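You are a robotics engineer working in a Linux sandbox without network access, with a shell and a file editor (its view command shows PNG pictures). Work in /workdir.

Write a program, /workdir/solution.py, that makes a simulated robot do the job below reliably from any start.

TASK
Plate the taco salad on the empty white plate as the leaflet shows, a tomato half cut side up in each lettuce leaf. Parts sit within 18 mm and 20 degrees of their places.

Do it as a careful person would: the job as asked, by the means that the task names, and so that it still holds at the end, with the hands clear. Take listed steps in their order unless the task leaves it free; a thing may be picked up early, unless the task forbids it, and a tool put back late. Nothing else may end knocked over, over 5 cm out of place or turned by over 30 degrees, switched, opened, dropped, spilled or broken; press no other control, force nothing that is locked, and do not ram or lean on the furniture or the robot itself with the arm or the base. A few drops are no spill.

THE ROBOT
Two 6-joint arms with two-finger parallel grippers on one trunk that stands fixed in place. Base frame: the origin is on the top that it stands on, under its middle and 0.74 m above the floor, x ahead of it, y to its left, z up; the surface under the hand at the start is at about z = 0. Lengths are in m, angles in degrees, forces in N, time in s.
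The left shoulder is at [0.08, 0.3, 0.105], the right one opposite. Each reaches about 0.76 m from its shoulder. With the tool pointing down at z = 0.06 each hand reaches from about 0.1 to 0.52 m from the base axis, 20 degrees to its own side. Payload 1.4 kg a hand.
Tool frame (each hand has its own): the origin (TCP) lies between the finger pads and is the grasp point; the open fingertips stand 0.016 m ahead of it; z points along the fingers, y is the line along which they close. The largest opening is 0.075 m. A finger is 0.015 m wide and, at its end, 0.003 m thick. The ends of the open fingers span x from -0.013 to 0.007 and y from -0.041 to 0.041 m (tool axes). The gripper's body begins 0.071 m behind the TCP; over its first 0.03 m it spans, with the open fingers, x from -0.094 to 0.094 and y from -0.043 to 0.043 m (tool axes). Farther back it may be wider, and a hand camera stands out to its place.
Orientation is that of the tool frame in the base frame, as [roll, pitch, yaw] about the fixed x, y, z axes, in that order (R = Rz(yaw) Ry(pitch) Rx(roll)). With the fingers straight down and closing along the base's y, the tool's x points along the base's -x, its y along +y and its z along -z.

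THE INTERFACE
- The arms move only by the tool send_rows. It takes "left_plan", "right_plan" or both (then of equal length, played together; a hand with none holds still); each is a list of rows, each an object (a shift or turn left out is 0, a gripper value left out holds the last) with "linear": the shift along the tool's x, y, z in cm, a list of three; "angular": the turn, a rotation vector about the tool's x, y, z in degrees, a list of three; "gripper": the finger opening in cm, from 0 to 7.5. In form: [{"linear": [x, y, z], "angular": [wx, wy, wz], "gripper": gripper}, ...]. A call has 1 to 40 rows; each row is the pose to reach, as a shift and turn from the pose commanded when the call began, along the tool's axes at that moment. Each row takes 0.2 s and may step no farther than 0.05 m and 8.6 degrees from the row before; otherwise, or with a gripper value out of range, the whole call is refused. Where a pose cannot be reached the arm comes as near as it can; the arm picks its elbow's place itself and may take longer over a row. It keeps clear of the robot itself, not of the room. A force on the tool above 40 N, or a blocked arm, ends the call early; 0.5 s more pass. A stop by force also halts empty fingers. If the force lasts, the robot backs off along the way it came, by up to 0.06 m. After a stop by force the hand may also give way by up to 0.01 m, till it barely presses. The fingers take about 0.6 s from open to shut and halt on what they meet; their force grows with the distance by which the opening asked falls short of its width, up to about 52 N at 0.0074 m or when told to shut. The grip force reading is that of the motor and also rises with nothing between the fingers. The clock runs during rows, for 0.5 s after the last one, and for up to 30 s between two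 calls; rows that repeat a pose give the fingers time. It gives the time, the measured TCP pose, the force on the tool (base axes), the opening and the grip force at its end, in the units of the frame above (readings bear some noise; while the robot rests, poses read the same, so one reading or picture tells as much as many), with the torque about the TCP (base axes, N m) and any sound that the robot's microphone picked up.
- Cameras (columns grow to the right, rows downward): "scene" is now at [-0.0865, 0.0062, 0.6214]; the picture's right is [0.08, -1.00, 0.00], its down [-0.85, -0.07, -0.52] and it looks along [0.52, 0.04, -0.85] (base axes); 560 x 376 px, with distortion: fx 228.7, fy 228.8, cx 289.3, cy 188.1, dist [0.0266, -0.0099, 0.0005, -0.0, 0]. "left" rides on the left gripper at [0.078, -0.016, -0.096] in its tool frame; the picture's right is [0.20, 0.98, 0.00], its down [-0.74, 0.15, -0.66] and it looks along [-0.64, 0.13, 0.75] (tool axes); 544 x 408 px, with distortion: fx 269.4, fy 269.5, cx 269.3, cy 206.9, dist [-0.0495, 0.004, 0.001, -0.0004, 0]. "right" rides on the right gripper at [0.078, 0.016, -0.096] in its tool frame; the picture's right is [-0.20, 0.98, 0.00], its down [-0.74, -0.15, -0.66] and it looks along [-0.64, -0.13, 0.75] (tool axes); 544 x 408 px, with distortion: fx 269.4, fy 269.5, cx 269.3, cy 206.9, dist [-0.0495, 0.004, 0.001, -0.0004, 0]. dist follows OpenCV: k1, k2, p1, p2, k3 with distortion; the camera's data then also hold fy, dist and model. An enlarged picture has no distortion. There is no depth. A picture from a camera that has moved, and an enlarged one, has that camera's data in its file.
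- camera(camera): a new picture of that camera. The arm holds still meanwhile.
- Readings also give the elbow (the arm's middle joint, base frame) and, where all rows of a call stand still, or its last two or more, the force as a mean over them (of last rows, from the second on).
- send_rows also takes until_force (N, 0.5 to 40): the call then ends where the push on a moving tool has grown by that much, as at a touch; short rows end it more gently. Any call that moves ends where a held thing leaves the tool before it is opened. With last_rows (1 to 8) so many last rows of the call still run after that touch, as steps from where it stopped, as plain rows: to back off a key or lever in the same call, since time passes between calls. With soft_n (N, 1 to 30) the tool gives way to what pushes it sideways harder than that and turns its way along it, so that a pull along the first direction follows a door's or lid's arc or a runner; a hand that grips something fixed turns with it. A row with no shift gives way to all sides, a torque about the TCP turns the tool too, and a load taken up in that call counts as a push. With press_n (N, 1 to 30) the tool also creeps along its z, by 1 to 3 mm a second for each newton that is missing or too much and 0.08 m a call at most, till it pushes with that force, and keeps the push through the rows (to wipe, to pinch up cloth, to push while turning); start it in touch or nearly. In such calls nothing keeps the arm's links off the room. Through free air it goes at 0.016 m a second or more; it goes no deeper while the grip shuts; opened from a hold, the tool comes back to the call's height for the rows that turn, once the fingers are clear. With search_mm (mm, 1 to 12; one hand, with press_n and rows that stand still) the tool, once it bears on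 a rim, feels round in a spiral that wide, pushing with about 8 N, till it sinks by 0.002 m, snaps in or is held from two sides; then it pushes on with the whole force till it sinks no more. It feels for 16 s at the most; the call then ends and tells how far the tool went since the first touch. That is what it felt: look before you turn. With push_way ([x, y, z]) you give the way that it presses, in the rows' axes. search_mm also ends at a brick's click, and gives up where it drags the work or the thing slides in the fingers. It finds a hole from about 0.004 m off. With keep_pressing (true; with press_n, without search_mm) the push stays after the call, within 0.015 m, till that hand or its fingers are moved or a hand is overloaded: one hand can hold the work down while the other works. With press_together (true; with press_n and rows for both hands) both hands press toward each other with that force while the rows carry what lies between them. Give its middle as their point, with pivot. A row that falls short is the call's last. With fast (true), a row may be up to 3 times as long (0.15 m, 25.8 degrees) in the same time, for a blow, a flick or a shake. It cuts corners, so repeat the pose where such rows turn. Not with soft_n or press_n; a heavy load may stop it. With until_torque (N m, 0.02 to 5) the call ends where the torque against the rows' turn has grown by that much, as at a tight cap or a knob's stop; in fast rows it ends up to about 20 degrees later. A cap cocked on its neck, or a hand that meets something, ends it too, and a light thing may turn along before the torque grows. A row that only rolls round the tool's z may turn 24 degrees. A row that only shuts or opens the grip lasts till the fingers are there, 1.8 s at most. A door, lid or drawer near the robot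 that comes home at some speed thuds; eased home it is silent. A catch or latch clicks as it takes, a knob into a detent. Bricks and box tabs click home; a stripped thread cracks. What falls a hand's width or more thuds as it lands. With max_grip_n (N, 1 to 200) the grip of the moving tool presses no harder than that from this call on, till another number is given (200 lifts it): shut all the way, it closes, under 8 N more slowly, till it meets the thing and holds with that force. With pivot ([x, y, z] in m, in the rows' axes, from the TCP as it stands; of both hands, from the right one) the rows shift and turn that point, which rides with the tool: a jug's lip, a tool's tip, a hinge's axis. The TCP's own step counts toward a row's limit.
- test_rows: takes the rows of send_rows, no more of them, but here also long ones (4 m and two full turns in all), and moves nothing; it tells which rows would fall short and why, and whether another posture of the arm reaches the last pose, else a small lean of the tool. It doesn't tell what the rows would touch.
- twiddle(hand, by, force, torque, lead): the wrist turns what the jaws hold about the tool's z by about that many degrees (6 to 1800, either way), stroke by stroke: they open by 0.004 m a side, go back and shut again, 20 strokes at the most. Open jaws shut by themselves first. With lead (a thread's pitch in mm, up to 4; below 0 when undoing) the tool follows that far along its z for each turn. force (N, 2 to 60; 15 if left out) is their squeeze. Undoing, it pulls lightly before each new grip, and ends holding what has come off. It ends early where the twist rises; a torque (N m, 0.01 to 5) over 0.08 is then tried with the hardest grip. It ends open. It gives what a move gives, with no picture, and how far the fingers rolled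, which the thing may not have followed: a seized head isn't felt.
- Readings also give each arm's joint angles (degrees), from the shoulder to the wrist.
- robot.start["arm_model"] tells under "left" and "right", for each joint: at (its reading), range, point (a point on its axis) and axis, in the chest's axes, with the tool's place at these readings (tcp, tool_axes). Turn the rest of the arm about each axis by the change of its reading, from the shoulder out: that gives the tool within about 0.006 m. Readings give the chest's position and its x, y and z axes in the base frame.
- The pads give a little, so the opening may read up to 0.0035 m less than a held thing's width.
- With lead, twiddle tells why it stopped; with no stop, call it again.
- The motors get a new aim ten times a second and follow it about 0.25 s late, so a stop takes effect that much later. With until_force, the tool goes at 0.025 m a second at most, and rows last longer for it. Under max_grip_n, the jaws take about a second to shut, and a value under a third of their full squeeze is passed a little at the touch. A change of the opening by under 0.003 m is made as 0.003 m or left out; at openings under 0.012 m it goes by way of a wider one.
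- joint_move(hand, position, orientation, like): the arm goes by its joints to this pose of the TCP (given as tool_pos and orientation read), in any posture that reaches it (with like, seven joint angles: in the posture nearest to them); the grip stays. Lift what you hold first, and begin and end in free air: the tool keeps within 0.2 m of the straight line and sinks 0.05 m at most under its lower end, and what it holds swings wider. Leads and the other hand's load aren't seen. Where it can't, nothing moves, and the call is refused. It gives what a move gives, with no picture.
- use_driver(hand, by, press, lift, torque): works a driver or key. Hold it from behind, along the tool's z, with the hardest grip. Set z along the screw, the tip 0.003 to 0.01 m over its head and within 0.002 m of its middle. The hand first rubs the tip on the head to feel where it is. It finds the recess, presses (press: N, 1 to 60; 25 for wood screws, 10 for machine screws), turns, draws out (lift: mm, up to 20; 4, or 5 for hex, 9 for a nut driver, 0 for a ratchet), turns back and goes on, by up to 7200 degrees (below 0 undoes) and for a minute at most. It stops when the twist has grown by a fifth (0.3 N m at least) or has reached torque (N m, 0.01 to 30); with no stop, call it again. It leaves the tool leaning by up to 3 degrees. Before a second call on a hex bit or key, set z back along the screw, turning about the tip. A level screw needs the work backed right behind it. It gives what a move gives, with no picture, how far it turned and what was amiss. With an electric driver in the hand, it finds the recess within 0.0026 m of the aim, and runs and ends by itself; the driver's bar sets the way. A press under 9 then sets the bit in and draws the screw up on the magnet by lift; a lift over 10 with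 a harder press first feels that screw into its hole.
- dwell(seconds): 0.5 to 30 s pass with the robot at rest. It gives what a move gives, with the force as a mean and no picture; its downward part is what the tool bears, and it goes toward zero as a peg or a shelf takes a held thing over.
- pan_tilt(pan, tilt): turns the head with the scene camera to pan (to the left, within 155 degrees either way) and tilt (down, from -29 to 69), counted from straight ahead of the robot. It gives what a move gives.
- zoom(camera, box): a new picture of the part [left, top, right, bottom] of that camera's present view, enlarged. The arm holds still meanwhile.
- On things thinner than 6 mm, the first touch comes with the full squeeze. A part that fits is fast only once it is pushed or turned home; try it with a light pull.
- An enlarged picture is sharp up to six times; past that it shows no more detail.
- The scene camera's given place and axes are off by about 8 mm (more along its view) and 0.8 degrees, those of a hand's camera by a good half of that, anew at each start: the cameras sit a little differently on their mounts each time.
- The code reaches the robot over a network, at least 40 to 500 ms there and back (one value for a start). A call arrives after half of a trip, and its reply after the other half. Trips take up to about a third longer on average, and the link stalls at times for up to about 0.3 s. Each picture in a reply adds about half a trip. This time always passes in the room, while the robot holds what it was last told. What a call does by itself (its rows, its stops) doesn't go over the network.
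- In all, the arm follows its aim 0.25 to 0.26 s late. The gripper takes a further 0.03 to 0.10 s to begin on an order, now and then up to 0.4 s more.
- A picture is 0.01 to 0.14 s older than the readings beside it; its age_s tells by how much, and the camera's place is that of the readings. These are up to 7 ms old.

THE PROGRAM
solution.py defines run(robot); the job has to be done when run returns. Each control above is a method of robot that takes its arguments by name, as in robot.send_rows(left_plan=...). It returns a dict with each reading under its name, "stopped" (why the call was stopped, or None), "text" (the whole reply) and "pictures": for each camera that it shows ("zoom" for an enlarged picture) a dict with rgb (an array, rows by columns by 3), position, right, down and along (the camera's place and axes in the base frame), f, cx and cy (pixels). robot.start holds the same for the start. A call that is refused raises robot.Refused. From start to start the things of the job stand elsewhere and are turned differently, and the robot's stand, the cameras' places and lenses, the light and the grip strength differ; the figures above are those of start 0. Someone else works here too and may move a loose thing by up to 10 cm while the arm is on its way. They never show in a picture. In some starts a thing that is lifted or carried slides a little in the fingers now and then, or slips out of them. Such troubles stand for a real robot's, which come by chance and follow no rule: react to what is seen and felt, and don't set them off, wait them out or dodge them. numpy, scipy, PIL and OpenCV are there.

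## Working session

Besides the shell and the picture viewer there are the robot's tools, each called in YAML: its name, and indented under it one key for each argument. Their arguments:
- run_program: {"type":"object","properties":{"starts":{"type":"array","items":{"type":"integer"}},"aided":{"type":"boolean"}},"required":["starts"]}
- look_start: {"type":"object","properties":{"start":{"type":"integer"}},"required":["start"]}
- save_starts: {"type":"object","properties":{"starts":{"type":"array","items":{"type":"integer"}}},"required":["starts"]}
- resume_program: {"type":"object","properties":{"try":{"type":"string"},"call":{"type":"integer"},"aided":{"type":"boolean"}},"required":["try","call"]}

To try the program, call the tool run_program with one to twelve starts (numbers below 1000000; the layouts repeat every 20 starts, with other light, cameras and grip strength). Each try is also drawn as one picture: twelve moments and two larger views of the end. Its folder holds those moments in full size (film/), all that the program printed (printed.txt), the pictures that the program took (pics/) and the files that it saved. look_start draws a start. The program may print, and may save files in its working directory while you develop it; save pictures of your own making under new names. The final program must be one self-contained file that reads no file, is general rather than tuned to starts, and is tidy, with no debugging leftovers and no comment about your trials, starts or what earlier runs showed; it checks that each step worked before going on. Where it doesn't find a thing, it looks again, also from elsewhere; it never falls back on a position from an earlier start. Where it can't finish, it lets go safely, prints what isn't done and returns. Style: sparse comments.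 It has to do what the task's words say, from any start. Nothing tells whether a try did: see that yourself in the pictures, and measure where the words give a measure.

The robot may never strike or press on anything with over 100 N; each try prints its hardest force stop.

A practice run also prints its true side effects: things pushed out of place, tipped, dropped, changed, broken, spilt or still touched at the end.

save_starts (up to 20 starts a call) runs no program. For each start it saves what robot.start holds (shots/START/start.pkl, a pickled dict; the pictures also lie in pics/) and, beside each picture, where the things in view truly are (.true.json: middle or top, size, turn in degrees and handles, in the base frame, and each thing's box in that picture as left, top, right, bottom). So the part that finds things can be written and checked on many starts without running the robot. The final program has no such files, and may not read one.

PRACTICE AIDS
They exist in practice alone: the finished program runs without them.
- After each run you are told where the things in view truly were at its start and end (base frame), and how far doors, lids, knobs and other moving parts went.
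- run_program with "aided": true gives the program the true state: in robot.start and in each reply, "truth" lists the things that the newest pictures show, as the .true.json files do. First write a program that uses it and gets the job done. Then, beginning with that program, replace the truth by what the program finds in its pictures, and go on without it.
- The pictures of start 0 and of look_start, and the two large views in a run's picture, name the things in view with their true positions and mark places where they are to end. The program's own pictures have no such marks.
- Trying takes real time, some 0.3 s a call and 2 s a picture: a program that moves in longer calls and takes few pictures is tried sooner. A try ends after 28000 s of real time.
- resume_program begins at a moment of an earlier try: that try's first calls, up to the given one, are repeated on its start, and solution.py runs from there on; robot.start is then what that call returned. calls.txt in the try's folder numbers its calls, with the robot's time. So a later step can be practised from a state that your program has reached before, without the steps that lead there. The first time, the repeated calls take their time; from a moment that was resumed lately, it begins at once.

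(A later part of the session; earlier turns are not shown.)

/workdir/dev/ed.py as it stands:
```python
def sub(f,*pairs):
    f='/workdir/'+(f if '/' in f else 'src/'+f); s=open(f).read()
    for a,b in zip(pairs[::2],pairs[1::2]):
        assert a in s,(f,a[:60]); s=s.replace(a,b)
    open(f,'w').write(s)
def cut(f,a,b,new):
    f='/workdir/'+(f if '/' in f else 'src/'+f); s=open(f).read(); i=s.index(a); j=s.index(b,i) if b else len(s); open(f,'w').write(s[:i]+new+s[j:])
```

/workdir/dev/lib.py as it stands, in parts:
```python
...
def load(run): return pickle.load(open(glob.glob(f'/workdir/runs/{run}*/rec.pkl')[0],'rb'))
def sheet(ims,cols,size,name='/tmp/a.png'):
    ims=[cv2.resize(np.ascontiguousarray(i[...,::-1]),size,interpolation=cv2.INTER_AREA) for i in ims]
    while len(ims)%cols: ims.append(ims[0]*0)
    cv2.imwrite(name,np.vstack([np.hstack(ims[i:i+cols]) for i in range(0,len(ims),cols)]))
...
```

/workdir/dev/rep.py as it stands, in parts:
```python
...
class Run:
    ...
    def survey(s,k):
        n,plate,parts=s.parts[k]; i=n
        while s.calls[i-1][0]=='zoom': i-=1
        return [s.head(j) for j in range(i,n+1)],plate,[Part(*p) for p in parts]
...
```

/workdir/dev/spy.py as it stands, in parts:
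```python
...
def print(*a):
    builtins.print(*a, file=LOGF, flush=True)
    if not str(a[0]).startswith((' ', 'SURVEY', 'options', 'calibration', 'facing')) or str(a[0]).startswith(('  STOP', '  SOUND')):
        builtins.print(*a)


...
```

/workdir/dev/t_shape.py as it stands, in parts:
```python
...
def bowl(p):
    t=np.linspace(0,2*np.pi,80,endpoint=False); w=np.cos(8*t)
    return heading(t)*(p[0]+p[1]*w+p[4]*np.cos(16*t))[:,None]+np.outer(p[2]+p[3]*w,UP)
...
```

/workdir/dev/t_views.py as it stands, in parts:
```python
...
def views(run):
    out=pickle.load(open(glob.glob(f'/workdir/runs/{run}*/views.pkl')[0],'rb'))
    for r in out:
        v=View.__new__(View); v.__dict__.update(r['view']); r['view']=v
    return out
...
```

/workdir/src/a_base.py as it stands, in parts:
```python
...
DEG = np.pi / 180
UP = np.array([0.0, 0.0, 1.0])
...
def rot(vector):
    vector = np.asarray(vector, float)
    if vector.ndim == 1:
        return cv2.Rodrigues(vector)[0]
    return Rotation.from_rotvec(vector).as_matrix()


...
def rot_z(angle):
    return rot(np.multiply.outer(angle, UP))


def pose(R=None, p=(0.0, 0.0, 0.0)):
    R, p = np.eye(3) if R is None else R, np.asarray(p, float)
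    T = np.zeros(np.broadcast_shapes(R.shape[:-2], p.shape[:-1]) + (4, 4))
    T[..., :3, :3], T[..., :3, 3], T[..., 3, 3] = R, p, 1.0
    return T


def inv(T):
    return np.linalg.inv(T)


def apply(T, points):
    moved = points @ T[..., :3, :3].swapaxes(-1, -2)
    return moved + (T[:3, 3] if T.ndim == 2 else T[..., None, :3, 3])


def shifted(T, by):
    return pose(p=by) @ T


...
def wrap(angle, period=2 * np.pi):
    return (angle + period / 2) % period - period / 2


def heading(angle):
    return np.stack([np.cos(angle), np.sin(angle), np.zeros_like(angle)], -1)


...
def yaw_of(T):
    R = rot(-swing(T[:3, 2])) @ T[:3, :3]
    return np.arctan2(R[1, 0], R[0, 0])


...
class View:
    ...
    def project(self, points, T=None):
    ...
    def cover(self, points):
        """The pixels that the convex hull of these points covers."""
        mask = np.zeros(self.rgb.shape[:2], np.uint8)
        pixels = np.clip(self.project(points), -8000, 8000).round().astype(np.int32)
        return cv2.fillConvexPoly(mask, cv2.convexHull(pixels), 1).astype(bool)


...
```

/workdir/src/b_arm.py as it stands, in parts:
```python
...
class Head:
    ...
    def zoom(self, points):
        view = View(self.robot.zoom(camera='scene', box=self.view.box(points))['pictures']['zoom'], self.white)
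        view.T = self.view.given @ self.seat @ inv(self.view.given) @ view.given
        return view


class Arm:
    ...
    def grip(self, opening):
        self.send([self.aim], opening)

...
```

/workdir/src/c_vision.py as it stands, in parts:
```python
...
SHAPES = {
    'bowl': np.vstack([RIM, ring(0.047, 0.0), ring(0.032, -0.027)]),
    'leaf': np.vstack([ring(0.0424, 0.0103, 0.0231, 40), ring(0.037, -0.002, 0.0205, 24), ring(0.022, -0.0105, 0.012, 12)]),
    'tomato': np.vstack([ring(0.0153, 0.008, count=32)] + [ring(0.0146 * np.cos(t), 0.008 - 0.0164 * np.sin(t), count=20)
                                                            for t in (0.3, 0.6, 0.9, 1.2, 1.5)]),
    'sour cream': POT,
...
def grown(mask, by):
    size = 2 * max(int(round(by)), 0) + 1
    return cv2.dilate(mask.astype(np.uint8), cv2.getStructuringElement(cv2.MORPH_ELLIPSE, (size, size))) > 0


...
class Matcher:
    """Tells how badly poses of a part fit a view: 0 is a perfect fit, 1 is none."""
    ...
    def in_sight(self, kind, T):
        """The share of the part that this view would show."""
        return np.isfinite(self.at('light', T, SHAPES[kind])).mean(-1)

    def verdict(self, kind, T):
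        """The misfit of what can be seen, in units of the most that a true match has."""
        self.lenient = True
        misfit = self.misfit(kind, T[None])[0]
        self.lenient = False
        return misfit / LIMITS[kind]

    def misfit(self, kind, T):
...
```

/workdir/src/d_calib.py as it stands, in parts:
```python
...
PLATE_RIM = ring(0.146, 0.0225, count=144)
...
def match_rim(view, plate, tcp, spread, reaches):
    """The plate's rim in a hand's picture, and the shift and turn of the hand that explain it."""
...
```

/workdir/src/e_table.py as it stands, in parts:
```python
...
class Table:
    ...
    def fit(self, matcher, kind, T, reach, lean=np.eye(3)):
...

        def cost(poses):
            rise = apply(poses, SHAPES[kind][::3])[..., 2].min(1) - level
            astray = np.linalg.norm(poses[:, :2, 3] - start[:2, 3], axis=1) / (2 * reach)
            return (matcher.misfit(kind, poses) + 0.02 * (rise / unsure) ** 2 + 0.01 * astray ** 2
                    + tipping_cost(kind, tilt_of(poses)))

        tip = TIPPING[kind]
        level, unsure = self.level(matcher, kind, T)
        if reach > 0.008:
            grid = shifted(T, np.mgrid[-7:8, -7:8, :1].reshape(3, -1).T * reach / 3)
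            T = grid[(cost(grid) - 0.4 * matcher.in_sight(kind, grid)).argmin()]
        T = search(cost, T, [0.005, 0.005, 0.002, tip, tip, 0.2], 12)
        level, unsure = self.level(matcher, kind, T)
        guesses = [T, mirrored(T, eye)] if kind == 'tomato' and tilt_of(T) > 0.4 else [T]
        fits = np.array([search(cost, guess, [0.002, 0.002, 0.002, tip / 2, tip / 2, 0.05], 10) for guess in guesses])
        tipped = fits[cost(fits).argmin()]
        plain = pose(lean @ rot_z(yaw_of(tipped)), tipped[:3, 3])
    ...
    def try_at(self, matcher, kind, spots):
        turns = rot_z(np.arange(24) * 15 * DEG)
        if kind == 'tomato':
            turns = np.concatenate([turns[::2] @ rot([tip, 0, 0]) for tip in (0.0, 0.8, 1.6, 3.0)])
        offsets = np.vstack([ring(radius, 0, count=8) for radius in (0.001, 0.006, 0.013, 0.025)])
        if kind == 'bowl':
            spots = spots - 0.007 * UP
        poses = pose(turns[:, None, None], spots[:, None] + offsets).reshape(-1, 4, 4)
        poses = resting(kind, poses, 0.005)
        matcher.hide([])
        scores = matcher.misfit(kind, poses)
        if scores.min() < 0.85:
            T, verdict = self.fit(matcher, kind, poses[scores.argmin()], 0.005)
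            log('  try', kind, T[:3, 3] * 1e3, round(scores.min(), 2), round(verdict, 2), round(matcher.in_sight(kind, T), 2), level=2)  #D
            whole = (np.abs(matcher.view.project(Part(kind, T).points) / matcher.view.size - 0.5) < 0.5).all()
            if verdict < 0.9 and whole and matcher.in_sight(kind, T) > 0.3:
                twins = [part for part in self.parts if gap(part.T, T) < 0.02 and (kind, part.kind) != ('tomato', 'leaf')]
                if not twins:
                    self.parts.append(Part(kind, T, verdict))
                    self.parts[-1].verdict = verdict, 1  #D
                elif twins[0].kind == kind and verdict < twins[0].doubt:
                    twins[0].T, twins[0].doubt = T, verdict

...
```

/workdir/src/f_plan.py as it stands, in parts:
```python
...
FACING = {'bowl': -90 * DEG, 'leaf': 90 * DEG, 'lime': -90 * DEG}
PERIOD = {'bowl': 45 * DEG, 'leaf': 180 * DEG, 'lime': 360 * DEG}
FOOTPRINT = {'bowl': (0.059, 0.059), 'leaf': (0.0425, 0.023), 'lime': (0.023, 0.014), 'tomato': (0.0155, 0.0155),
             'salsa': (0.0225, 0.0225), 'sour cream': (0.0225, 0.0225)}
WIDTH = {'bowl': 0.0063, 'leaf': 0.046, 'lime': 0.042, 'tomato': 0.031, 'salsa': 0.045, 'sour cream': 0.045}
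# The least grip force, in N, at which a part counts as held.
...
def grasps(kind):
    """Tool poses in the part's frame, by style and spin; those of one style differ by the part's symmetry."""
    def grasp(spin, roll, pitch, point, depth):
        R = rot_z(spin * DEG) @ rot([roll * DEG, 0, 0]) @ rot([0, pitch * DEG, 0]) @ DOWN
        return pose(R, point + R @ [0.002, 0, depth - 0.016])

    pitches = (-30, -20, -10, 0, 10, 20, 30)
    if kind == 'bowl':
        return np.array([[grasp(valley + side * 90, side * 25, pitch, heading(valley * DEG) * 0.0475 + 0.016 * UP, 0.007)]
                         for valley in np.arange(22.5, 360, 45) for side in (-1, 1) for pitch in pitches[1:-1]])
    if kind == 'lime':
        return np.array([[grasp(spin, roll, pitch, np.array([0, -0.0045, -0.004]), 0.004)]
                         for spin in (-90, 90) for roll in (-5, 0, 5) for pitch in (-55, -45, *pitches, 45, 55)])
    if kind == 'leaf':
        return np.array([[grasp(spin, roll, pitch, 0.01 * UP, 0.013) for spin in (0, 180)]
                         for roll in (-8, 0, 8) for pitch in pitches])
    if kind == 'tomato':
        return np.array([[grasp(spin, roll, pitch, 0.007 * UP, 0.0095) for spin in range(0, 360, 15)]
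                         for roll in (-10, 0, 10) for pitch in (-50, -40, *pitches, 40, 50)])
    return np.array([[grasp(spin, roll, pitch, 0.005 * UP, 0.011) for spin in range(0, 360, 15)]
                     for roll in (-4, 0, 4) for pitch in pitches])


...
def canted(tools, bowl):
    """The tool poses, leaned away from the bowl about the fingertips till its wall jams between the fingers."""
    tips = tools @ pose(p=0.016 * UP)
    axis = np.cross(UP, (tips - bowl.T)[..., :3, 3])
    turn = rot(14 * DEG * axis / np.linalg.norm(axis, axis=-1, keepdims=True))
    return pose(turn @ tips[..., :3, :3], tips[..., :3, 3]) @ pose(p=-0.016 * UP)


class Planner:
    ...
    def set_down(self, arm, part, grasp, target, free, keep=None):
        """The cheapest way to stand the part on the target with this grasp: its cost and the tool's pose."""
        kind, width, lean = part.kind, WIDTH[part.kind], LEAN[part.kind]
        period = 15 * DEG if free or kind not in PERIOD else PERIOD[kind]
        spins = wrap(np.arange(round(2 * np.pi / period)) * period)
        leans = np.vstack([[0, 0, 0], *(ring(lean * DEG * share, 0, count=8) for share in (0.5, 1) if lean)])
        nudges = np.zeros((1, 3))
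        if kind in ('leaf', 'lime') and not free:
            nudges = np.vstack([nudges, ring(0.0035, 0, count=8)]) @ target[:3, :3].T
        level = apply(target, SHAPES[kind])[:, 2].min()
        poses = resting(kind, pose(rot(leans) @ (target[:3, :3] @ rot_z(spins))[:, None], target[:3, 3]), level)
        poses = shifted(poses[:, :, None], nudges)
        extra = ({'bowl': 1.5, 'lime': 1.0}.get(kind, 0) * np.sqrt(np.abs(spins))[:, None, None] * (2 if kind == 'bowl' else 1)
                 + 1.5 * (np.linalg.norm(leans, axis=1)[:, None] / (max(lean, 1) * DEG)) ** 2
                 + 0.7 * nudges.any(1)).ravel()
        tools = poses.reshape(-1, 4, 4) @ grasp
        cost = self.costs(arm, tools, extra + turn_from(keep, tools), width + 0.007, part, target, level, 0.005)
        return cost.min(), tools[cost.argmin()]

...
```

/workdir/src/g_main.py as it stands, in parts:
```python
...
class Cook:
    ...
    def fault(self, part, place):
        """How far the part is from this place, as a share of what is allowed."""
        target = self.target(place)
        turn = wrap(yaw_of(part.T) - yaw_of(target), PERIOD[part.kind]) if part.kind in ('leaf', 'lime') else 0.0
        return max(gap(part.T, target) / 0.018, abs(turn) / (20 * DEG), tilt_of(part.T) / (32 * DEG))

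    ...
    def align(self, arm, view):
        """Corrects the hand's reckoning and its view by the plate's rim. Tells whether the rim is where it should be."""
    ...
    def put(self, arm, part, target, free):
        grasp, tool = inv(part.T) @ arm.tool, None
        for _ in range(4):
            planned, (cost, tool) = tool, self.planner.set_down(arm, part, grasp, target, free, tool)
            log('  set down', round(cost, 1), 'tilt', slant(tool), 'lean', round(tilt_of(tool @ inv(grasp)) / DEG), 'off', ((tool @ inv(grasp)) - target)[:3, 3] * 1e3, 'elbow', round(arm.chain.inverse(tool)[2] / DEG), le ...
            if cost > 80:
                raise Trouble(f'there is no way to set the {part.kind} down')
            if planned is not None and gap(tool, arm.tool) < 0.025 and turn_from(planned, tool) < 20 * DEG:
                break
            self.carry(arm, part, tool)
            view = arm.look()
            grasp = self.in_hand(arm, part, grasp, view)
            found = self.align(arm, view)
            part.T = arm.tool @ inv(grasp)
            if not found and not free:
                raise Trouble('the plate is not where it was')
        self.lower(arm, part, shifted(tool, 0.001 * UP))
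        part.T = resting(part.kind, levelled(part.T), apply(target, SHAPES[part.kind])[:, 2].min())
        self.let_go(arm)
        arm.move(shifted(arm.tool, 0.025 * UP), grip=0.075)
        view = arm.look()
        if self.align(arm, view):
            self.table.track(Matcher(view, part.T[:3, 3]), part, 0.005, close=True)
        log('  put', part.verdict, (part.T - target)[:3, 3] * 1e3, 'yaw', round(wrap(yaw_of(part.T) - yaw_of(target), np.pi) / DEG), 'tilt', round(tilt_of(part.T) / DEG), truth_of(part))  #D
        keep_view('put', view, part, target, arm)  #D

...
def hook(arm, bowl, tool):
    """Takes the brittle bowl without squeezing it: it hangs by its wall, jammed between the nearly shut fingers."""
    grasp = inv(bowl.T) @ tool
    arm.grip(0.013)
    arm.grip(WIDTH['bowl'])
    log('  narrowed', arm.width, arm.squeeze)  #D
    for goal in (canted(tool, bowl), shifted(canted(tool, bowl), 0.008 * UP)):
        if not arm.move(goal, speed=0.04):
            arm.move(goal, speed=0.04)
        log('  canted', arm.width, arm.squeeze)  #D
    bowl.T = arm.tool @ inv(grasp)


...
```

```bash
cd /workdir; sed -n 1,125p src/d_calib.py; grep -c "left the tool" runs/046_start*/log.txt runs/044_start*/log.txt
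```

```text
# ------------------------------------------------ plate, leaflet, calibration

FLOOR, BOARD = 0.006, 0.007
PLATE_RIM = ring(0.146, 0.0225, count=144)
SHEET = np.array([[0.0, 0.21, 0.003], [0.0, -0.21, 0.003], [0.146, -0.21, 0.266], [0.146, 0.21, 0.266]])
FINGERTIPS = np.array([[0.004, -0.0397, 0.016], [0.004, 0.0397, 0.016]])


def best_on_grid(score, centre, steps, counts):
    axes = [c + s * np.arange(-n, n + 1) for c, s, n in zip(centre, steps, counts)]
    grid = np.stack(np.meshgrid(*axes), -1).reshape(-1, len(axes))
    scores = np.concatenate([score(part) for part in np.array_split(grid, len(grid) // 4000 + 1)])
    return grid[scores.argmax()], scores.max()


def woodiness(view):
    """High on wood, low on china; not a number on food and on the robot's dark parts."""
    red, green, blue = cv2.split(cv2.GaussianBlur(view.rgb.astype(np.float32), (0, 0), 0.8))
    other = (np.maximum(red, blue) < 45) | (green > 1.1 * red) | (red > 2.2 * green)
    return np.where(grown(other, 2) | view.blocked, np.nan, (red - blue) / (red + blue + 10))


def rim_edges(view, T, plate, reach):
    """Points of the plate's rim, with where they show in the picture and the edge's normal there."""
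    points = (PLATE_RIM + plate)[(PLATE_RIM + plate - T[:3, 3]) @ T[:3, 2] > 0.04]
    pixels = view.project(points, T)
    along = view.project(points + np.cross(UP, points - plate) * 0.01, T) - pixels
    normals = along[:, ::-1] * [-1, 1] / (np.linalg.norm(along, axis=1, keepdims=True) + 1e-9)
    steps = np.arange(-reach - 1.25, reach + 1.3, 0.25)
    profile = sample(woodiness(view), pixels[:, None] + steps[:, None] * normals[:, None])
    rise = np.nan_to_num(profile[:, 10:] - profile[:, :-10])
    found = rise.max(1) > 0.12
    return points[found] - plate, (pixels + steps[rise.argmax(1) + 5, None] * normals)[found], normals[found]


def rim_misfit(view, T, plate, edges):
    points, pixels, normals = edges
    return ((view.project(points + plate, T) - pixels) * normals).sum(1)


def find_plate(view):
    """The plate's middle on the table, or None."""
    field = woodiness(view)

    def score(spots):
        inner, outer = (sample(field, view.project(np.c_[spots, np.zeros(len(spots))][:, None]
                                                   + ring(r, 0.0225, count=36))) for r in (0.138, 0.154))
        return np.nan_to_num(np.clip(outer - inner, -0.2, 0.2)).mean(1)

    xy, strength = best_on_grid(score, (0.36, 0.0), (0.006, 0.006), (48, 64))
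    if strength < 0.08:
        return None
    scale = view.focal[0] / np.linalg.norm(view.T[:3, 3] - [*xy, 0])
    for reach in (0.012 * scale, 0.005 * scale):
        edges = rim_edges(view, view.T, np.r_[xy, 0], reach)
        xy = least_squares(lambda p: rim_misfit(view, view.T, np.r_[p, 0], edges), xy, loss='soft_l1').x
    return np.r_[xy, 0] if len(edges[0]) > 50 else None


def find_leaflet(view, plate):
    """The pose of the middle of the leaflet's foot, with x away from the reader, or None."""
    blue = np.log(cv2.GaussianBlur(view.rgb[..., 2].astype(np.float32), (0, 0), 0.8) + 5)
    sides = np.roll(SHEET, -1, 0) - SHEET
    outline = (SHEET + np.linspace(0.05, 0.95, 12)[:, None, None] * sides).reshape(-1, 3)
    inward = np.tile(np.roll(sides / np.linalg.norm(sides, axis=1, keepdims=True), -1, 0), (12, 1))

    def contrast(rows, band):
        turn = rot_z(rows[:, 2])
        T = pose(turn, plate) @ pose(rot(np.outer(rows[:, 3], [0, 1, 0])), rows[:, :3] * [1, 1, 0])
        inner, outer = (sample(blue, view.project(apply(T, outline + side * band * inward))) for side in (1, -1))
        return np.nan_to_num(np.tanh((inner - outer) / 0.35)).mean(1)

    best, _ = best_on_grid(lambda rows: contrast(rows, 0.01),
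                           (0.2, 0, 0, 0), (0.012, 0.015, 4 * DEG, 0), (11, 11, 18, 0))
    for step in (0.004, 0.002, 0.001):
        best, strength = best_on_grid(lambda rows: contrast(rows, 0.003 + step), best,
                                      step * np.array([1, 1, 4, 5]), (5, 4, 4, 3))
    return pose(rot_z(best[2]), plate) @ pose(p=best[:3] * [1, 1, 0]) if strength > 0.45 else None


def table_direction(view, near):
    """The direction square to the table's long edges, close to this one."""
    wood = colours(view, 300)['wood']
    edge = view.on_level(np.argwhere(wood & ~shrunk(wood, 1))[:, ::-1], 0)
    angles = near + np.arange(-7, 7.1, 0.25) * DEG
    counts = np.array([[np.histogram(edge @ way, np.arange(-1 + phase, 1 + phase - 0.003, 0.006))[0]
                        for phase in (0, 0.002, 0.004)] for way in heading(angles)])
    return angles[(counts ** 3).sum((1, 2)).argmax()]


def fingertips(view, T):
    """Where the tips of the open fingers show against the plate, given the camera's pose in the tool frame."""
    grey = cv2.GaussianBlur(view.rgb.max(2).astype(np.float32), (0, 0), 0.7)
    tips = np.full((2, 2), np.nan)
    for tip, (u, v) in zip(tips, view.project(FINGERTIPS, T).astype(int)):
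        window = grey[v - 35:v + 50, u - 35:u + 35]
        dark = window < (np.percentile(window, 3) + np.median(window)) / 2 - 0.1 * np.median(window)
        fingers = [blob for blob in blobs(dark, 60) if blob[-1].any() and not blob[0].any()]
        if fingers:
            rows, columns = np.nonzero(max(fingers, key=np.sum))
            tip[:] = columns[rows <= rows.min() + 2].mean() + u - 35, rows.min() - 0.5 + v - 35
    return tips


def match_rim(view, plate, tcp, spread, reaches):
    """The plate's rim in a hand's picture, and the shift and turn of the hand that explain it."""
    def moved(x):
        return nudged(pose(p=tcp), x) @ pose(p=-tcp) @ view.T

    x, spread = np.zeros(6), np.repeat(spread, 3)
    for reach in reaches:
        edges = rim_edges(view, moved(x), plate, reach)
        x = least_squares(lambda x: np.r_[rim_misfit(view, moved(x), plate, edges) / 3, x / spread / 3], x,
                          loss='cauchy', f_scale=max(reach / 15, 0.25), x_scale=spread, ftol=1e-3).x
    return edges, x


def plate_colour(view, plate):
    inside = view.cover(ring(0.1, FLOOR) + plate)
    bright = view.rgb.max(2) > 0.7 * np.percentile(view.rgb.max(2)[inside], 80)
    return np.median(view.rgb[inside & bright], 0)


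runs/046_start12/log.txt:0
runs/046_start13/log.txt:1
runs/046_start17/log.txt:1
runs/046_start19/log.txt:0
runs/046_start34/log.txt:0
runs/046_start7/log.txt:0
runs/044_start14/log.txt:0
runs/044_start6/log.txt:0
runs/044_start7/log.txt:0
```

```bash
cd /workdir/dev; python - <<'E'
from rep import *
R=Run('062'); import lib
ims=[]
plate=np.array([0.343,0.0,0])
for r in views('062'):
    if r['label']=='hand' and r['T'][1,3]<0.1:
        v=r['view']; im=np.ascontiguousarray(v.rgb.copy())
        for st in (((0.004, 0.012), (14, 7, 3)), ((0.008, 0.015), (30, 14, 7, 3))):
            e,x=match_rim(v,plate,r['tool'][:3,3],*st)
            print(r['n'],len(e[0]),x*1e3)
        for p in v.project(PLATE_RIM+plate): cv2.circle(im,tuple(np.clip(p,-999,999).astype(int).tolist()),1,(255,0,255),-1)
        for p in e[1]: cv2.circle(im,tuple(np.clip(p*v.focal+v.centre,-999,999).astype(int).tolist()),2,(0,255,255),-1)
        ims.append(im)
sheet(ims[:6],3,(544,408))
E
```

```text
30 50 [ 2.6  0.4 -0.   1.4 -9.3  0.7]
30 50 [  2.4   0.2   0.1   2.4 -10.2   0.4]
93 42 [-1.8 -4.4  0.1 -0.8 -9.6 -0.4]
93 48 [  -1.8   11.2  -11.9 -135.9  -80.4   -0.6]
156 43 [ -2.7  -4.9   0.3   1.4 -11.4  -0.5]
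156 46 [   2.7   17.1  -19.9 -208.5  -96.8    0.3]
219 44 [-0.2 -4.8 -1.5 -1.6 -8.4  0.5]
219 55 [ -59.7   -1.1   10.6   88.8 -227.6   -0.2]
248 44 [-0.2 -4.7 -1.6 -4.2 -8.2  0.5]
248 46 [-0.3 -4.9 -1.4 -2.1 -8.2  0.6]
309 46 [ 0.2 -4.5 -2.1 -6.4 -4.2  0.6]
309 72 [-122.3   18.5   -8.    94.5 -462.7   -0.1]
339 46 [-0.5 -5.2 -1.6  0.8 -7.   0.5]
339 49 [-0.3 -5.  -1.8 -1.1 -6.4  0.5]
```

View /tmp/a.png

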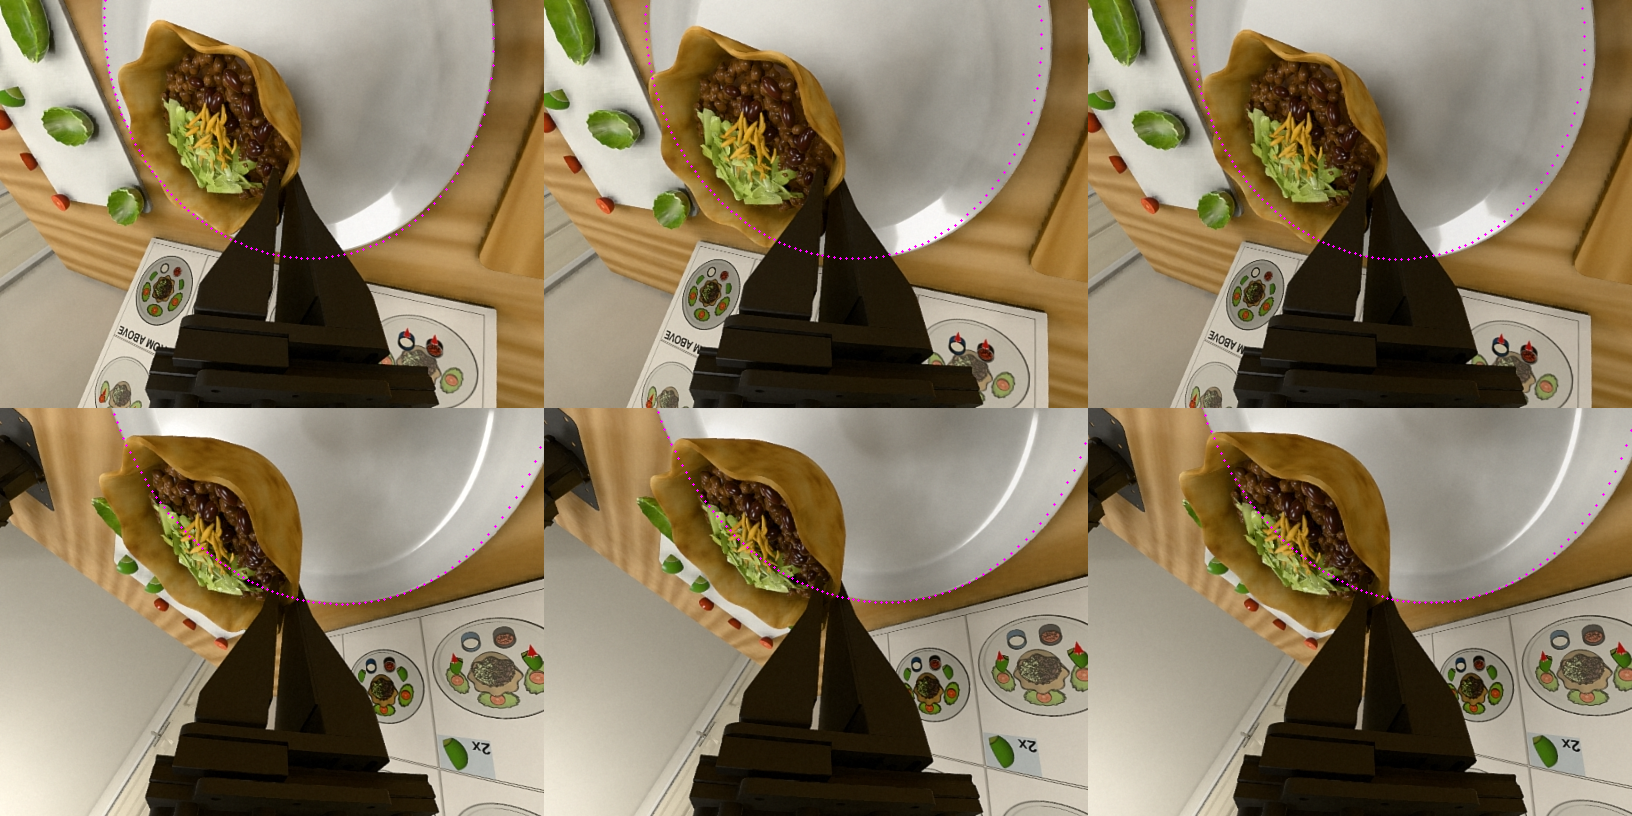

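```bash
cd /workdir/dev; python - <<'E'
from rep import *
r=Run('062')
for i,(n,k,rep) in enumerate(r.calls):
    if 262<=i+1<=286:
        if n=='send_rows':
            rows=k['left_plan'] if 'left_plan' in k else k['right_plan']
            print(i+1,len(rows),rep['time'],np.array(rep['left_tool_pos'])*1e3,rep['left_gripper_width'],rep['left_grasp_force'],rep['left_contact_force'],rep['stopped'])
        else: print(i+1,n)
E
```

```text
262 zoom
263 zoom
264 17 523.3 [461.1 315.5 129.2] 0.075 0.0 [1.7, 0.6, -0.2] None
265 dwell
266 zoom
267 4 527.0 [451.5 312.8 102. ] 0.0283 0.0 [1.3, -0.1, -0.2] None
268 3 528.4 [457.  314.5  85.3] 0.0283 0.0 [2.0, -0.1, 1.1] None
269 dwell
270 5 531.5 [460.8 316.5  63.7] 0.0283 0.1 [0.0, -0.1, 0.4] None
271 1 532.7 [460.5 316.6  62.3] 0.0132 0.1 [-0.7, -0.1, 1.0] None
272 1 533.8 [460.5 316.3  62.2] 0.0065 1.0 [0.3, -1.2, -0.9] None
273 12 537.5 [455.7 315.8  57.5] 0.0067 1.8 [0.1, 0.4, -0.3] None
274 4 539.6 [455.9 316.   65.2] 0.006 2.1 [0.5, -0.9, 0.5] None
275 21 544.7 [359.3  58.3 109.9] 0.0055 0.1 [-1.6, 1.0, -0.2] None
276 1 546.0 [359.7  58.2 109.4] 0.0155 0.1 [-0.4, 0.5, -0.5] None
277 7 548.3 [363.2  68.5 154.8] 0.0155 0.1 [-0.5, -0.7, 0.7] None
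278 23 553.7 [-41.6 551.1 150.3] 0.075 0.0 [0.2, 1.6, 0.1] None
279 camera
280 zoom
281 zoom
282 zoom
283 zoom
284 zoom
285 zoom
286 zoom
```

```bash
cd /workdir; python - <<'E'
import pickle
st,calls,*_=pickle.load(open('runs/062_start12/calls.pkl','rb'))
rows=calls[274][1]['left_plan']
open('solution.py','w').write(f'''ROWS={rows!r}
def run(robot):
    def show(tag):
        r=robot.camera(camera='left')
        print(tag,r['left_tool_pos'],r['left_orientation'],r['left_gripper_width'],r['left_grasp_force'],[(t['centre'],t['yaw'],t['tilt']) for t in r['truth'] if 'bowl' in t['name']])
    show('start')
    robot.send_rows(left_plan=ROWS[:3]); show('3 rows')
    robot.dwell(seconds=3); show('later')
''')
for r in rows[:8]: print([round(x,1) for x in r['linear']+r['angular']])
E
```

```text
[-0.1, -0.5, -1.1, -0.3, -0.1, 0.0]
[-0.3, -1.4, -3.2, -0.9, -0.3, 0.1]
[1.0, -0.7, -3.8, -2.3, 2.3, 6.7]
[2.3, 0.1, -4.3, -3.5, 5.0, 13.5]
[3.5, 0.9, -4.8, -4.5, 7.8, 20.3]
[4.8, 1.8, -5.3, -5.4, 10.6, 27.1]
[6.0, 2.6, -5.9, -6.1, 13.5, 33.8]
[7.2, 3.4, -6.4, -6.7, 16.5, 40.6]
```

resume_program:
  try: "062_start12"
  call: 310
  aided: true

```text
start 12: the program crashed; ended at 540 s after 1 calls; force stops 0; side effects: taco shell is still touched; picture: runs/063_start12/film.png
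truly, at the start (base frame, m): serving plate middle [0.344, 0.01, 0.012], turned -92.0 degrees; filled tortilla bowl middle [0.493, 0.336, 0.033], turned 88.0 degrees; salsa pot middle [0.311, 0.32, 0.022], turned -52.0 degrees; sour cream pot middle [0.302, 0.226, 0.022], turned 43.0 degrees; lettuce leaf middle [0.24, -0.22, 0.018], turned 163.0 degrees; vine tomato half middle [0.476, -0.385, 0.015], turned 121.0 degrees; lettuce leaf middle [0.35, -0.24, 0.018], turned -91.0 degrees; vine tomato half middle [0.405, -0.42, 0.01], turned 15.0 degrees; lettuce leaf middle [0.46, -0.207, 0.018], turned 126.0 degrees; vine tomato half middle [0.336, -0.417, 0.011], turned 8.0 degrees; lime wedge middle [0.311, -0.355, 0.019], turned -90.0 degrees; lime wedge middle [0.256, -0.355, 0.019], turned -84.0 degrees; prep board middle [0.354, 0.281, 0.004], turned -92.0 degrees; prep board middle [0.35, -0.295, 0.004], turned -90.0 degrees; checked tea towel middle [0.367, 0.535, 0.024], its own corners [[0.404, 0.484, 0.001], [0.246, 0.552, 0.001], [0.293, 0.468, 0.001], [0.553, 0.599, 0.001]], 17% lying open; plating leaflet middle [0.625, 0.0, 0.133], turned -90.0 degrees
truly, at the end (base frame, m): serving plate middle [0.344, 0.01, 0.012], turned -92.0 degrees; filled tortilla bowl middle [0.503, 0.339, 0.034], turned 91.0 degrees; salsa pot middle [0.311, 0.32, 0.022], turned -52.0 degrees; sour cream pot middle [0.302, 0.226, 0.022], turned 43.0 degrees; lettuce leaf middle [0.24, -0.22, 0.018], turned 163.0 degrees; vine tomato half middle [0.476, -0.385, 0.015], turned 121.0 degrees; lettuce leaf middle [0.35, -0.24, 0.018], turned -91.0 degrees; vine tomato half middle [0.405, -0.42, 0.01], turned 15.0 degrees; lettuce leaf middle [0.46, -0.207, 0.018], turned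 126.0 degrees; vine tomato half middle [0.336, -0.417, 0.011], turned 8.0 degrees; lime wedge middle [0.311, -0.355, 0.019], turned -90.0 degrees; lime wedge middle [0.256, -0.355, 0.019], turned -84.0 degrees; prep board middle [0.354, 0.281, 0.004], turned -92.0 degrees; checked tea towel middle [0.367, 0.535, 0.024], its own corners [[0.404, 0.484, 0.001], [0.246, 0.552, 0.001], [0.293, 0.468, 0.001], [0.553, 0.599, 0.001]], 17% lying open; plating leaflet middle [0.625, 0.0, 0.133], turned -90.0 degrees
Traceback (most recent call last):
  File "solution.py", line 6, in run
    show('start')
    ~~~~^^^^^^^^^
  File "solution.py", line 5, in show
    print(tag,r['left_tool_pos'],r['left_orientation'],r['left_gripper_width'],r['left_grasp_force'],[(t['centre'],t['yaw'],t['tilt']) for t in r['truth'] if 'bowl' in t['name']])
              ~^^^^^^^^^^^^^^^^^
KeyError: 'left_tool_pos'
```

```bash
cd /workdir; ls pics start0 start0/pics; ls runs | head -12; python - <<'E'
import glob,json,cv2,numpy as np
fs=sorted(glob.glob('runs/00[1-5]*/pics/*zoom.png'))
print(fs[:10])
ims=[cv2.resize(cv2.imread(f),(560,376)) for f in fs[:6]]
while len(ims)<6: ims.append(ims[0]*0)
cv2.imwrite('/tmp/a.png',np.vstack([np.hstack(ims[:3]),np.hstack(ims[3:])]))
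E
```

```text
pics:

start0:
pics

start0/pics:
000_left.json
000_left.png
000_right.json
000_right.png
000_scene.json
000_scene.png
002_start1
003_start0
004_start0
005_start0
005_start3
005_start6
006_start0
007_start1
007_start12
007_start14
007_start15
007_start16
['runs/003_start0/pics/001_zoom.png', 'runs/003_start0/pics/002_zoom.png', 'runs/003_start0/pics/003_zoom.png', 'runs/003_start0/pics/004_zoom.png', 'runs/003_start0/pics/005_zoom.png', 'runs/003_start0/pics/006_zoom.png', 'runs/003_start0/pics/007_zoom.png', 'runs/003_start0/pics/008_zoom.png', 'runs/003_start0/pics/010_zoom.png', 'runs/003_start0/pics/011_zoom.png']
```

View /tmp/a.png

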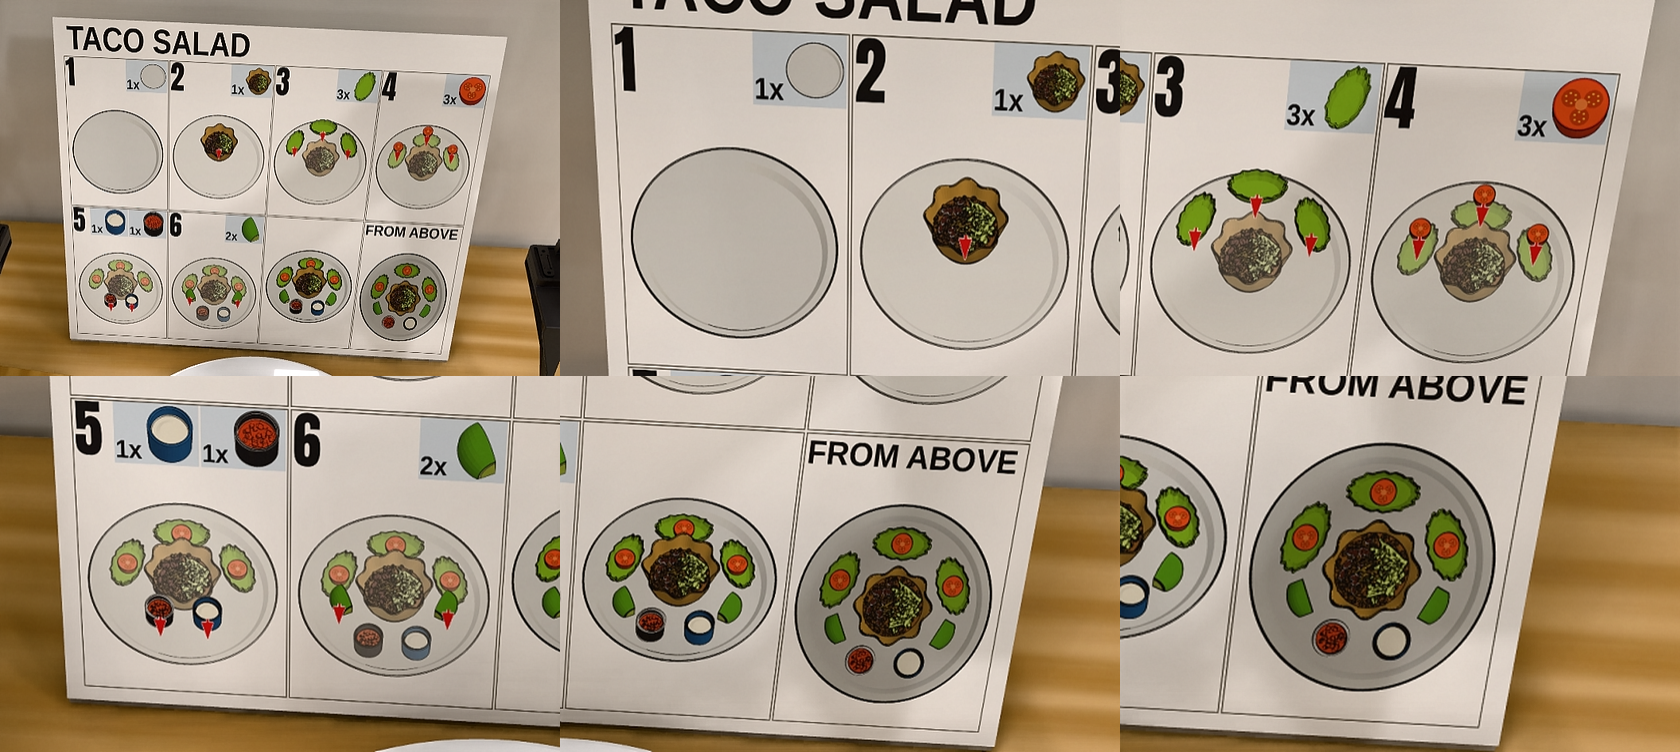

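```bash
cd /workdir; python - <<'E'
import sys; sys.path.insert(0,'dev')
from ed import *
sub('f_plan.py', "WIDTH = {'bowl': 0.0063,", "WIDTH = {'bowl': 0.007,",
 "PERIOD = {'bowl': 45 * DEG,", "PERIOD = {'bowl': 360 * DEG,",
 "grasp(valley + side * 90, side * 25, pitch, heading(valley * DEG) * 0.0475 + 0.016 * UP, 0.007)", "grasp(valley + side * 90, side * 26, pitch, heading(valley * DEG) * 0.0475 + 0.016 * UP, 0.008)",
 "for pitch in pitches[1:-1]])", "for pitch in (-12, 0, 12)])",
 """        extra = ({'bowl': 1.5, 'lime': 1.0}.get(kind, 0) * np.sqrt(np.abs(spins))[:, None, None] * (2 if kind == 'bowl' else 1)
""", """        extra = ((kind in ('bowl', 'lime')) * np.sqrt(np.abs(spins))[:, None, None]
""")
cut('f_plan.py', "    axis = np.cross(UP, (tips - bowl.T)", "    return pose(turn @ tips", """    out = (tips - bowl.T)[..., :3, 3] * [1, 1, 0]
    out /= np.linalg.norm(out, axis=-1, keepdims=True)
    angle = 16 * DEG + np.maximum(0, -out @ bowl.T[:3, 2])
    turn = rot(np.cross(UP, out) * angle[..., None])
""")
sub('g_main.py', "PERIOD[part.kind]) if part.kind in ('leaf', 'lime') else 0.0", "PERIOD[part.kind]) if part.kind in PERIOD else 0.0",
 "shifted(canted(tool, bowl), 0.008 * UP)", "shifted(canted(tool, bowl), 0.022 * UP)",
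 """    arm.grip(0.013)
""", """    arm.grip(0.0135)
""",
 """            found = self.align(arm, view)
""", """            view.blocked |= grown(view.cover(apply(arm.tool @ inv(grasp), SHAPES[part.kind])), 12)
            found = self.align(arm, view)
""")
E
cd dev; python t_plan.py 0,1,2,3,4,5,6,7,8,9,10,11,12,13,14,15,16,17,18,19 2>/dev/null | cut -c1-42 | paste - - 
cat > _t.py <<'E'
from rep import *
def spin(M,T,truth):
    t=min([t for t in truth if 'bowl' in t['name']],key=lambda t:0) if truth else None
    c=M.misfit('bowl',T@pose(rot_z(np.arange(8)*45*DEG)))
    k=0
    if t: k=int(round(wrap(t['yaw']*DEG-yaw_of(T))/(45*DEG)))%8
    return f"{'!' if k else ''}{(np.delete(c,k).min()-c[k])*1e3:.0f}"
for run in ['062','059_start13','046_start13','046_start17','046_start19','046_start7','046_start12','046_start34','044_start14','044_start6']:
    out=[]
    for r in views(run):
        if r['kind']=='bowl':
            M=Matcher(r['view'],r['T'][:3,3])
            if M.verdict('bowl',r['T'])<1: out.append(r['label'][:2]+spin(M,r['T'],r['truth']))
    R=Run(run)
    for k in range(0,len(R.parts),2) if R.parts else ():
        vs,plate,parts=R.survey(k)
        for p in parts:
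            if p.kind=='bowl':
                for v in vs[1:]:
                    M=Matcher(v,p.T[:3,3])
                    if M.in_sight('bowl',p.T)>0.95: out.append('S'+spin(M,p.T,R.calls[R.parts[k][0]-len(vs)][2].get('truth'))); break
    print(run,' '.join(out))
E
python _t.py
```

```text
0 4 bowL4t26,26r54 leaR1t8,8r4 leaR3t13,18	1 4 bow~L4t26,26r18 bowL2t26,26r51 leaR1t8
2 4 bow~L5t26,26r24 bowL3t26,26r54 leaR1t8	3 5 bowL5t26,26r54 leaR1t8,8r4 leaL2t13,9r
4 5 bow~L4t26,26r48 bowR3t28,28r54 leaR1t8	5 4 bowL2t26,26r54 leaL1t8,8r4 leaR4t21,27
6 6 bowL2t26,26r43 leaL1t8,8r4 leaL1t8,8r4	7 4 bowL2t26,26r54 leaR1t8,8r4 leaL2t13,13
8 4 bowL2t26,26r46 leaR1t8,8r4 leaL2t10,12	9 5 bowL4t28,28r54 leaR1t8,8r4 leaL1t8,8r4
10 4 bow~L2t26,26r13 bowL2t26,26r45 leaR1t	11 4 bowL2t26,26r54 leaR1t8,8r4 leaL2t13,1
12 3 bow~L2t26,26r16 bowL2t26,26r54 leaR1t	13 5 bowL2t26,26r54 leaL1t8,8r4 leaL1t8,8r
14 5 bowL3t26,26r54 leaR1t8,8r4 leaL2t13,1	15 5 bowL2t26,26r54 leaR1t8,8r4 leaL1t8,8r
16 4 bowL4t28,28r54 leaR1t8,8r4 leaR2t13,1	17 5 bowL2t26,26r54 leaR1t8,8r4 leaL1t8,8r
18 4 bowL3t28,28r54 leaR1t8,8r4 leaL1t8,8r	19 3 bow~L3t26,26r32 bowL2t26,26r53 leaR1t
062 ho53 ha35 pu72 ho85 ha49 pu57 ho63 ha54 pu75 ho85 ha54 pu75 ho79 ha58 pu65 ho87 ha54 pu57 ho81 ha62 ho80 ha53 ho62 ho61 ha62 ho69 ha72 pu69
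059_start13 ho!-25 ho91 ho79 ha58 pu87 ho76
046_start13 ho87 ha79 pu80 S!18 S89 S83 S84 S82 S74 S76 S74 S77 S78
046_start17 ho94 ha74 pu79 S10 S88 S82 S74 S73 S72 S74 S73 S76
046_start19 ho93 ha55 pu67 S74 S91 S84 S84 S82 S84 S82 S82
046_start7 ho76 ha59 pu77 S70 S90 S83 S80 S78 S80 S81 S85
046_start12 ho72 ha48 pu52 S43 S74 S66 S57 S65 S65 S66
046_start34 ho81 ha60 pu75 S64 S94 S89 S89 S89 S88 S88 S89 S88 S89 S88 S89 S83
044_start14 ho77 ha63 pu81 S74 S95 S91 S89 S92 S71 S72 S93
044_start6 ho68 ha48 pu49 S56 S85 S50 S45 S50 S60 S53 S64 S64
```

```bash
cd /workdir; rm dev/_t.py; python - <<'E'
import sys; sys.path.insert(0,'dev')
from ed import *
sub('e_table.py', """        level, unsure = self.level(matcher, kind, T)
        guesses =""", """        if kind == 'bowl':
            turned = T @ pose(rot_z(np.arange(48) * 7.5 * DEG))
            T = turned[cost(turned).argmin()]
        level, unsure = self.level(matcher, kind, T)
        guesses =""")
E
grep -n "looking again" runs/046_start34/log.txt | head -3; awk 'NR>=36 && NR<=75' runs/046_start34/log.txt | sed -e 's/  */ /g' -e 's/\[ /[/g' | cut -c1-140
```

```text
66:the fingers missed the tomato; looking again
81:no grasp on the tomato is in reach; looking again
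100:no grasp on the tomato is in reach; looking again
 set down 3.0 tilt 10 lean 6 off [3.2 1.3 1.4] elbow 53
 rim [58, 58] 58 [1. -0.2 -1.1]
 put (0.49 1.00) [3.5 4.4 1.6] yaw 2 tilt 0 | err [-2.3 -5.1 1.1] yaw -2 ttilt 0 z 0.017
SURVEY 157 11 worst leaf 0.66 bow2/4 lea4/3 lea3/3 lea1/7
options [(1.9, -68, 'l', False), (1.9, -68, 'r', False)]
 hover tomato True (0.16 1.00) shift [-4. 1.1 7.3] z 14.8 tilt 0 | err [-9. 0.6 8.1] yaw -51 ttilt 0 z 0.015
 shut True 0.0292 2.2 tilt 0 opening 53 elbow 65
 in hand 0.61 [-0.1 2.5 -0.2] [0.2 0.1 -0.1] 0.0292 | err [-6.5 -0.7 3.1] yaw -50 ttilt 1 z 0.045
 rim [91, 91] 91 [0.4 -1.2 0.1]
 set down 0.0 tilt 0 lean 0 off [0. 0. 0.] elbow 91
 rim [108, 108] 108 [0.2 0.3 -0.1]
 put (0.14 1.00) [2.3 -1.7 0.7] yaw -26 tilt 0 | err [-5.8 -1.7 1. ] yaw -61 ttilt 0 z 0.017
SURVEY 184 11 worst leaf 0.66 bow2/4 lea4/3 lea3/3 lea1/7 tom3/2
options [(4.1, 0, 'l', False), (4.2, 68, 'l', False)]
 refused 0.4 14
 refused 0.4 23
 refused 1.2 17
 hover tomato True (0.45 1.00) shift [-2.4 -13.2 5. ] z 5.5 tilt 0 | err [-7.1 -14.9 3.9] yaw 22 ttilt 17 z 0.01
 refused 2.3 9
 refused 3.4 9
 refused 7.8 29
 refused 8.0 28
 refused 9.9 12
 refused 11.0 17
 refused 16.3 28
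 refused 16.8 28
 hover tomato True (0.36 1.00) shift [4. 4.6 0.9] z 6.4 tilt 0 | err [-0.7 2.8 4.8] yaw 14 ttilt 17 z 0.01
 refused 20.5 28
 miss [0.8 -0.9 3.7] [-0.3 2.1 9.3] then [-1. 1.2 9.1]
 shut True 0.0144 5.7 tilt 14 opening 53 elbow 77
the fingers missed the tomato; looking again
SURVEY 219 11 worst leaf 0.64 bow2/4 lea4/3 lea3/3 lea1/6 tom4/2
options [(6.0, 0, 'r', False), (6.1, 0, 'r', False)]
 refused 2.4 15
 refused 3.0 16
 refused 8.5 4
 refused 10.6 15
 refused 17.2 0
 refused 19.2 4
 refused 19.5 4
```

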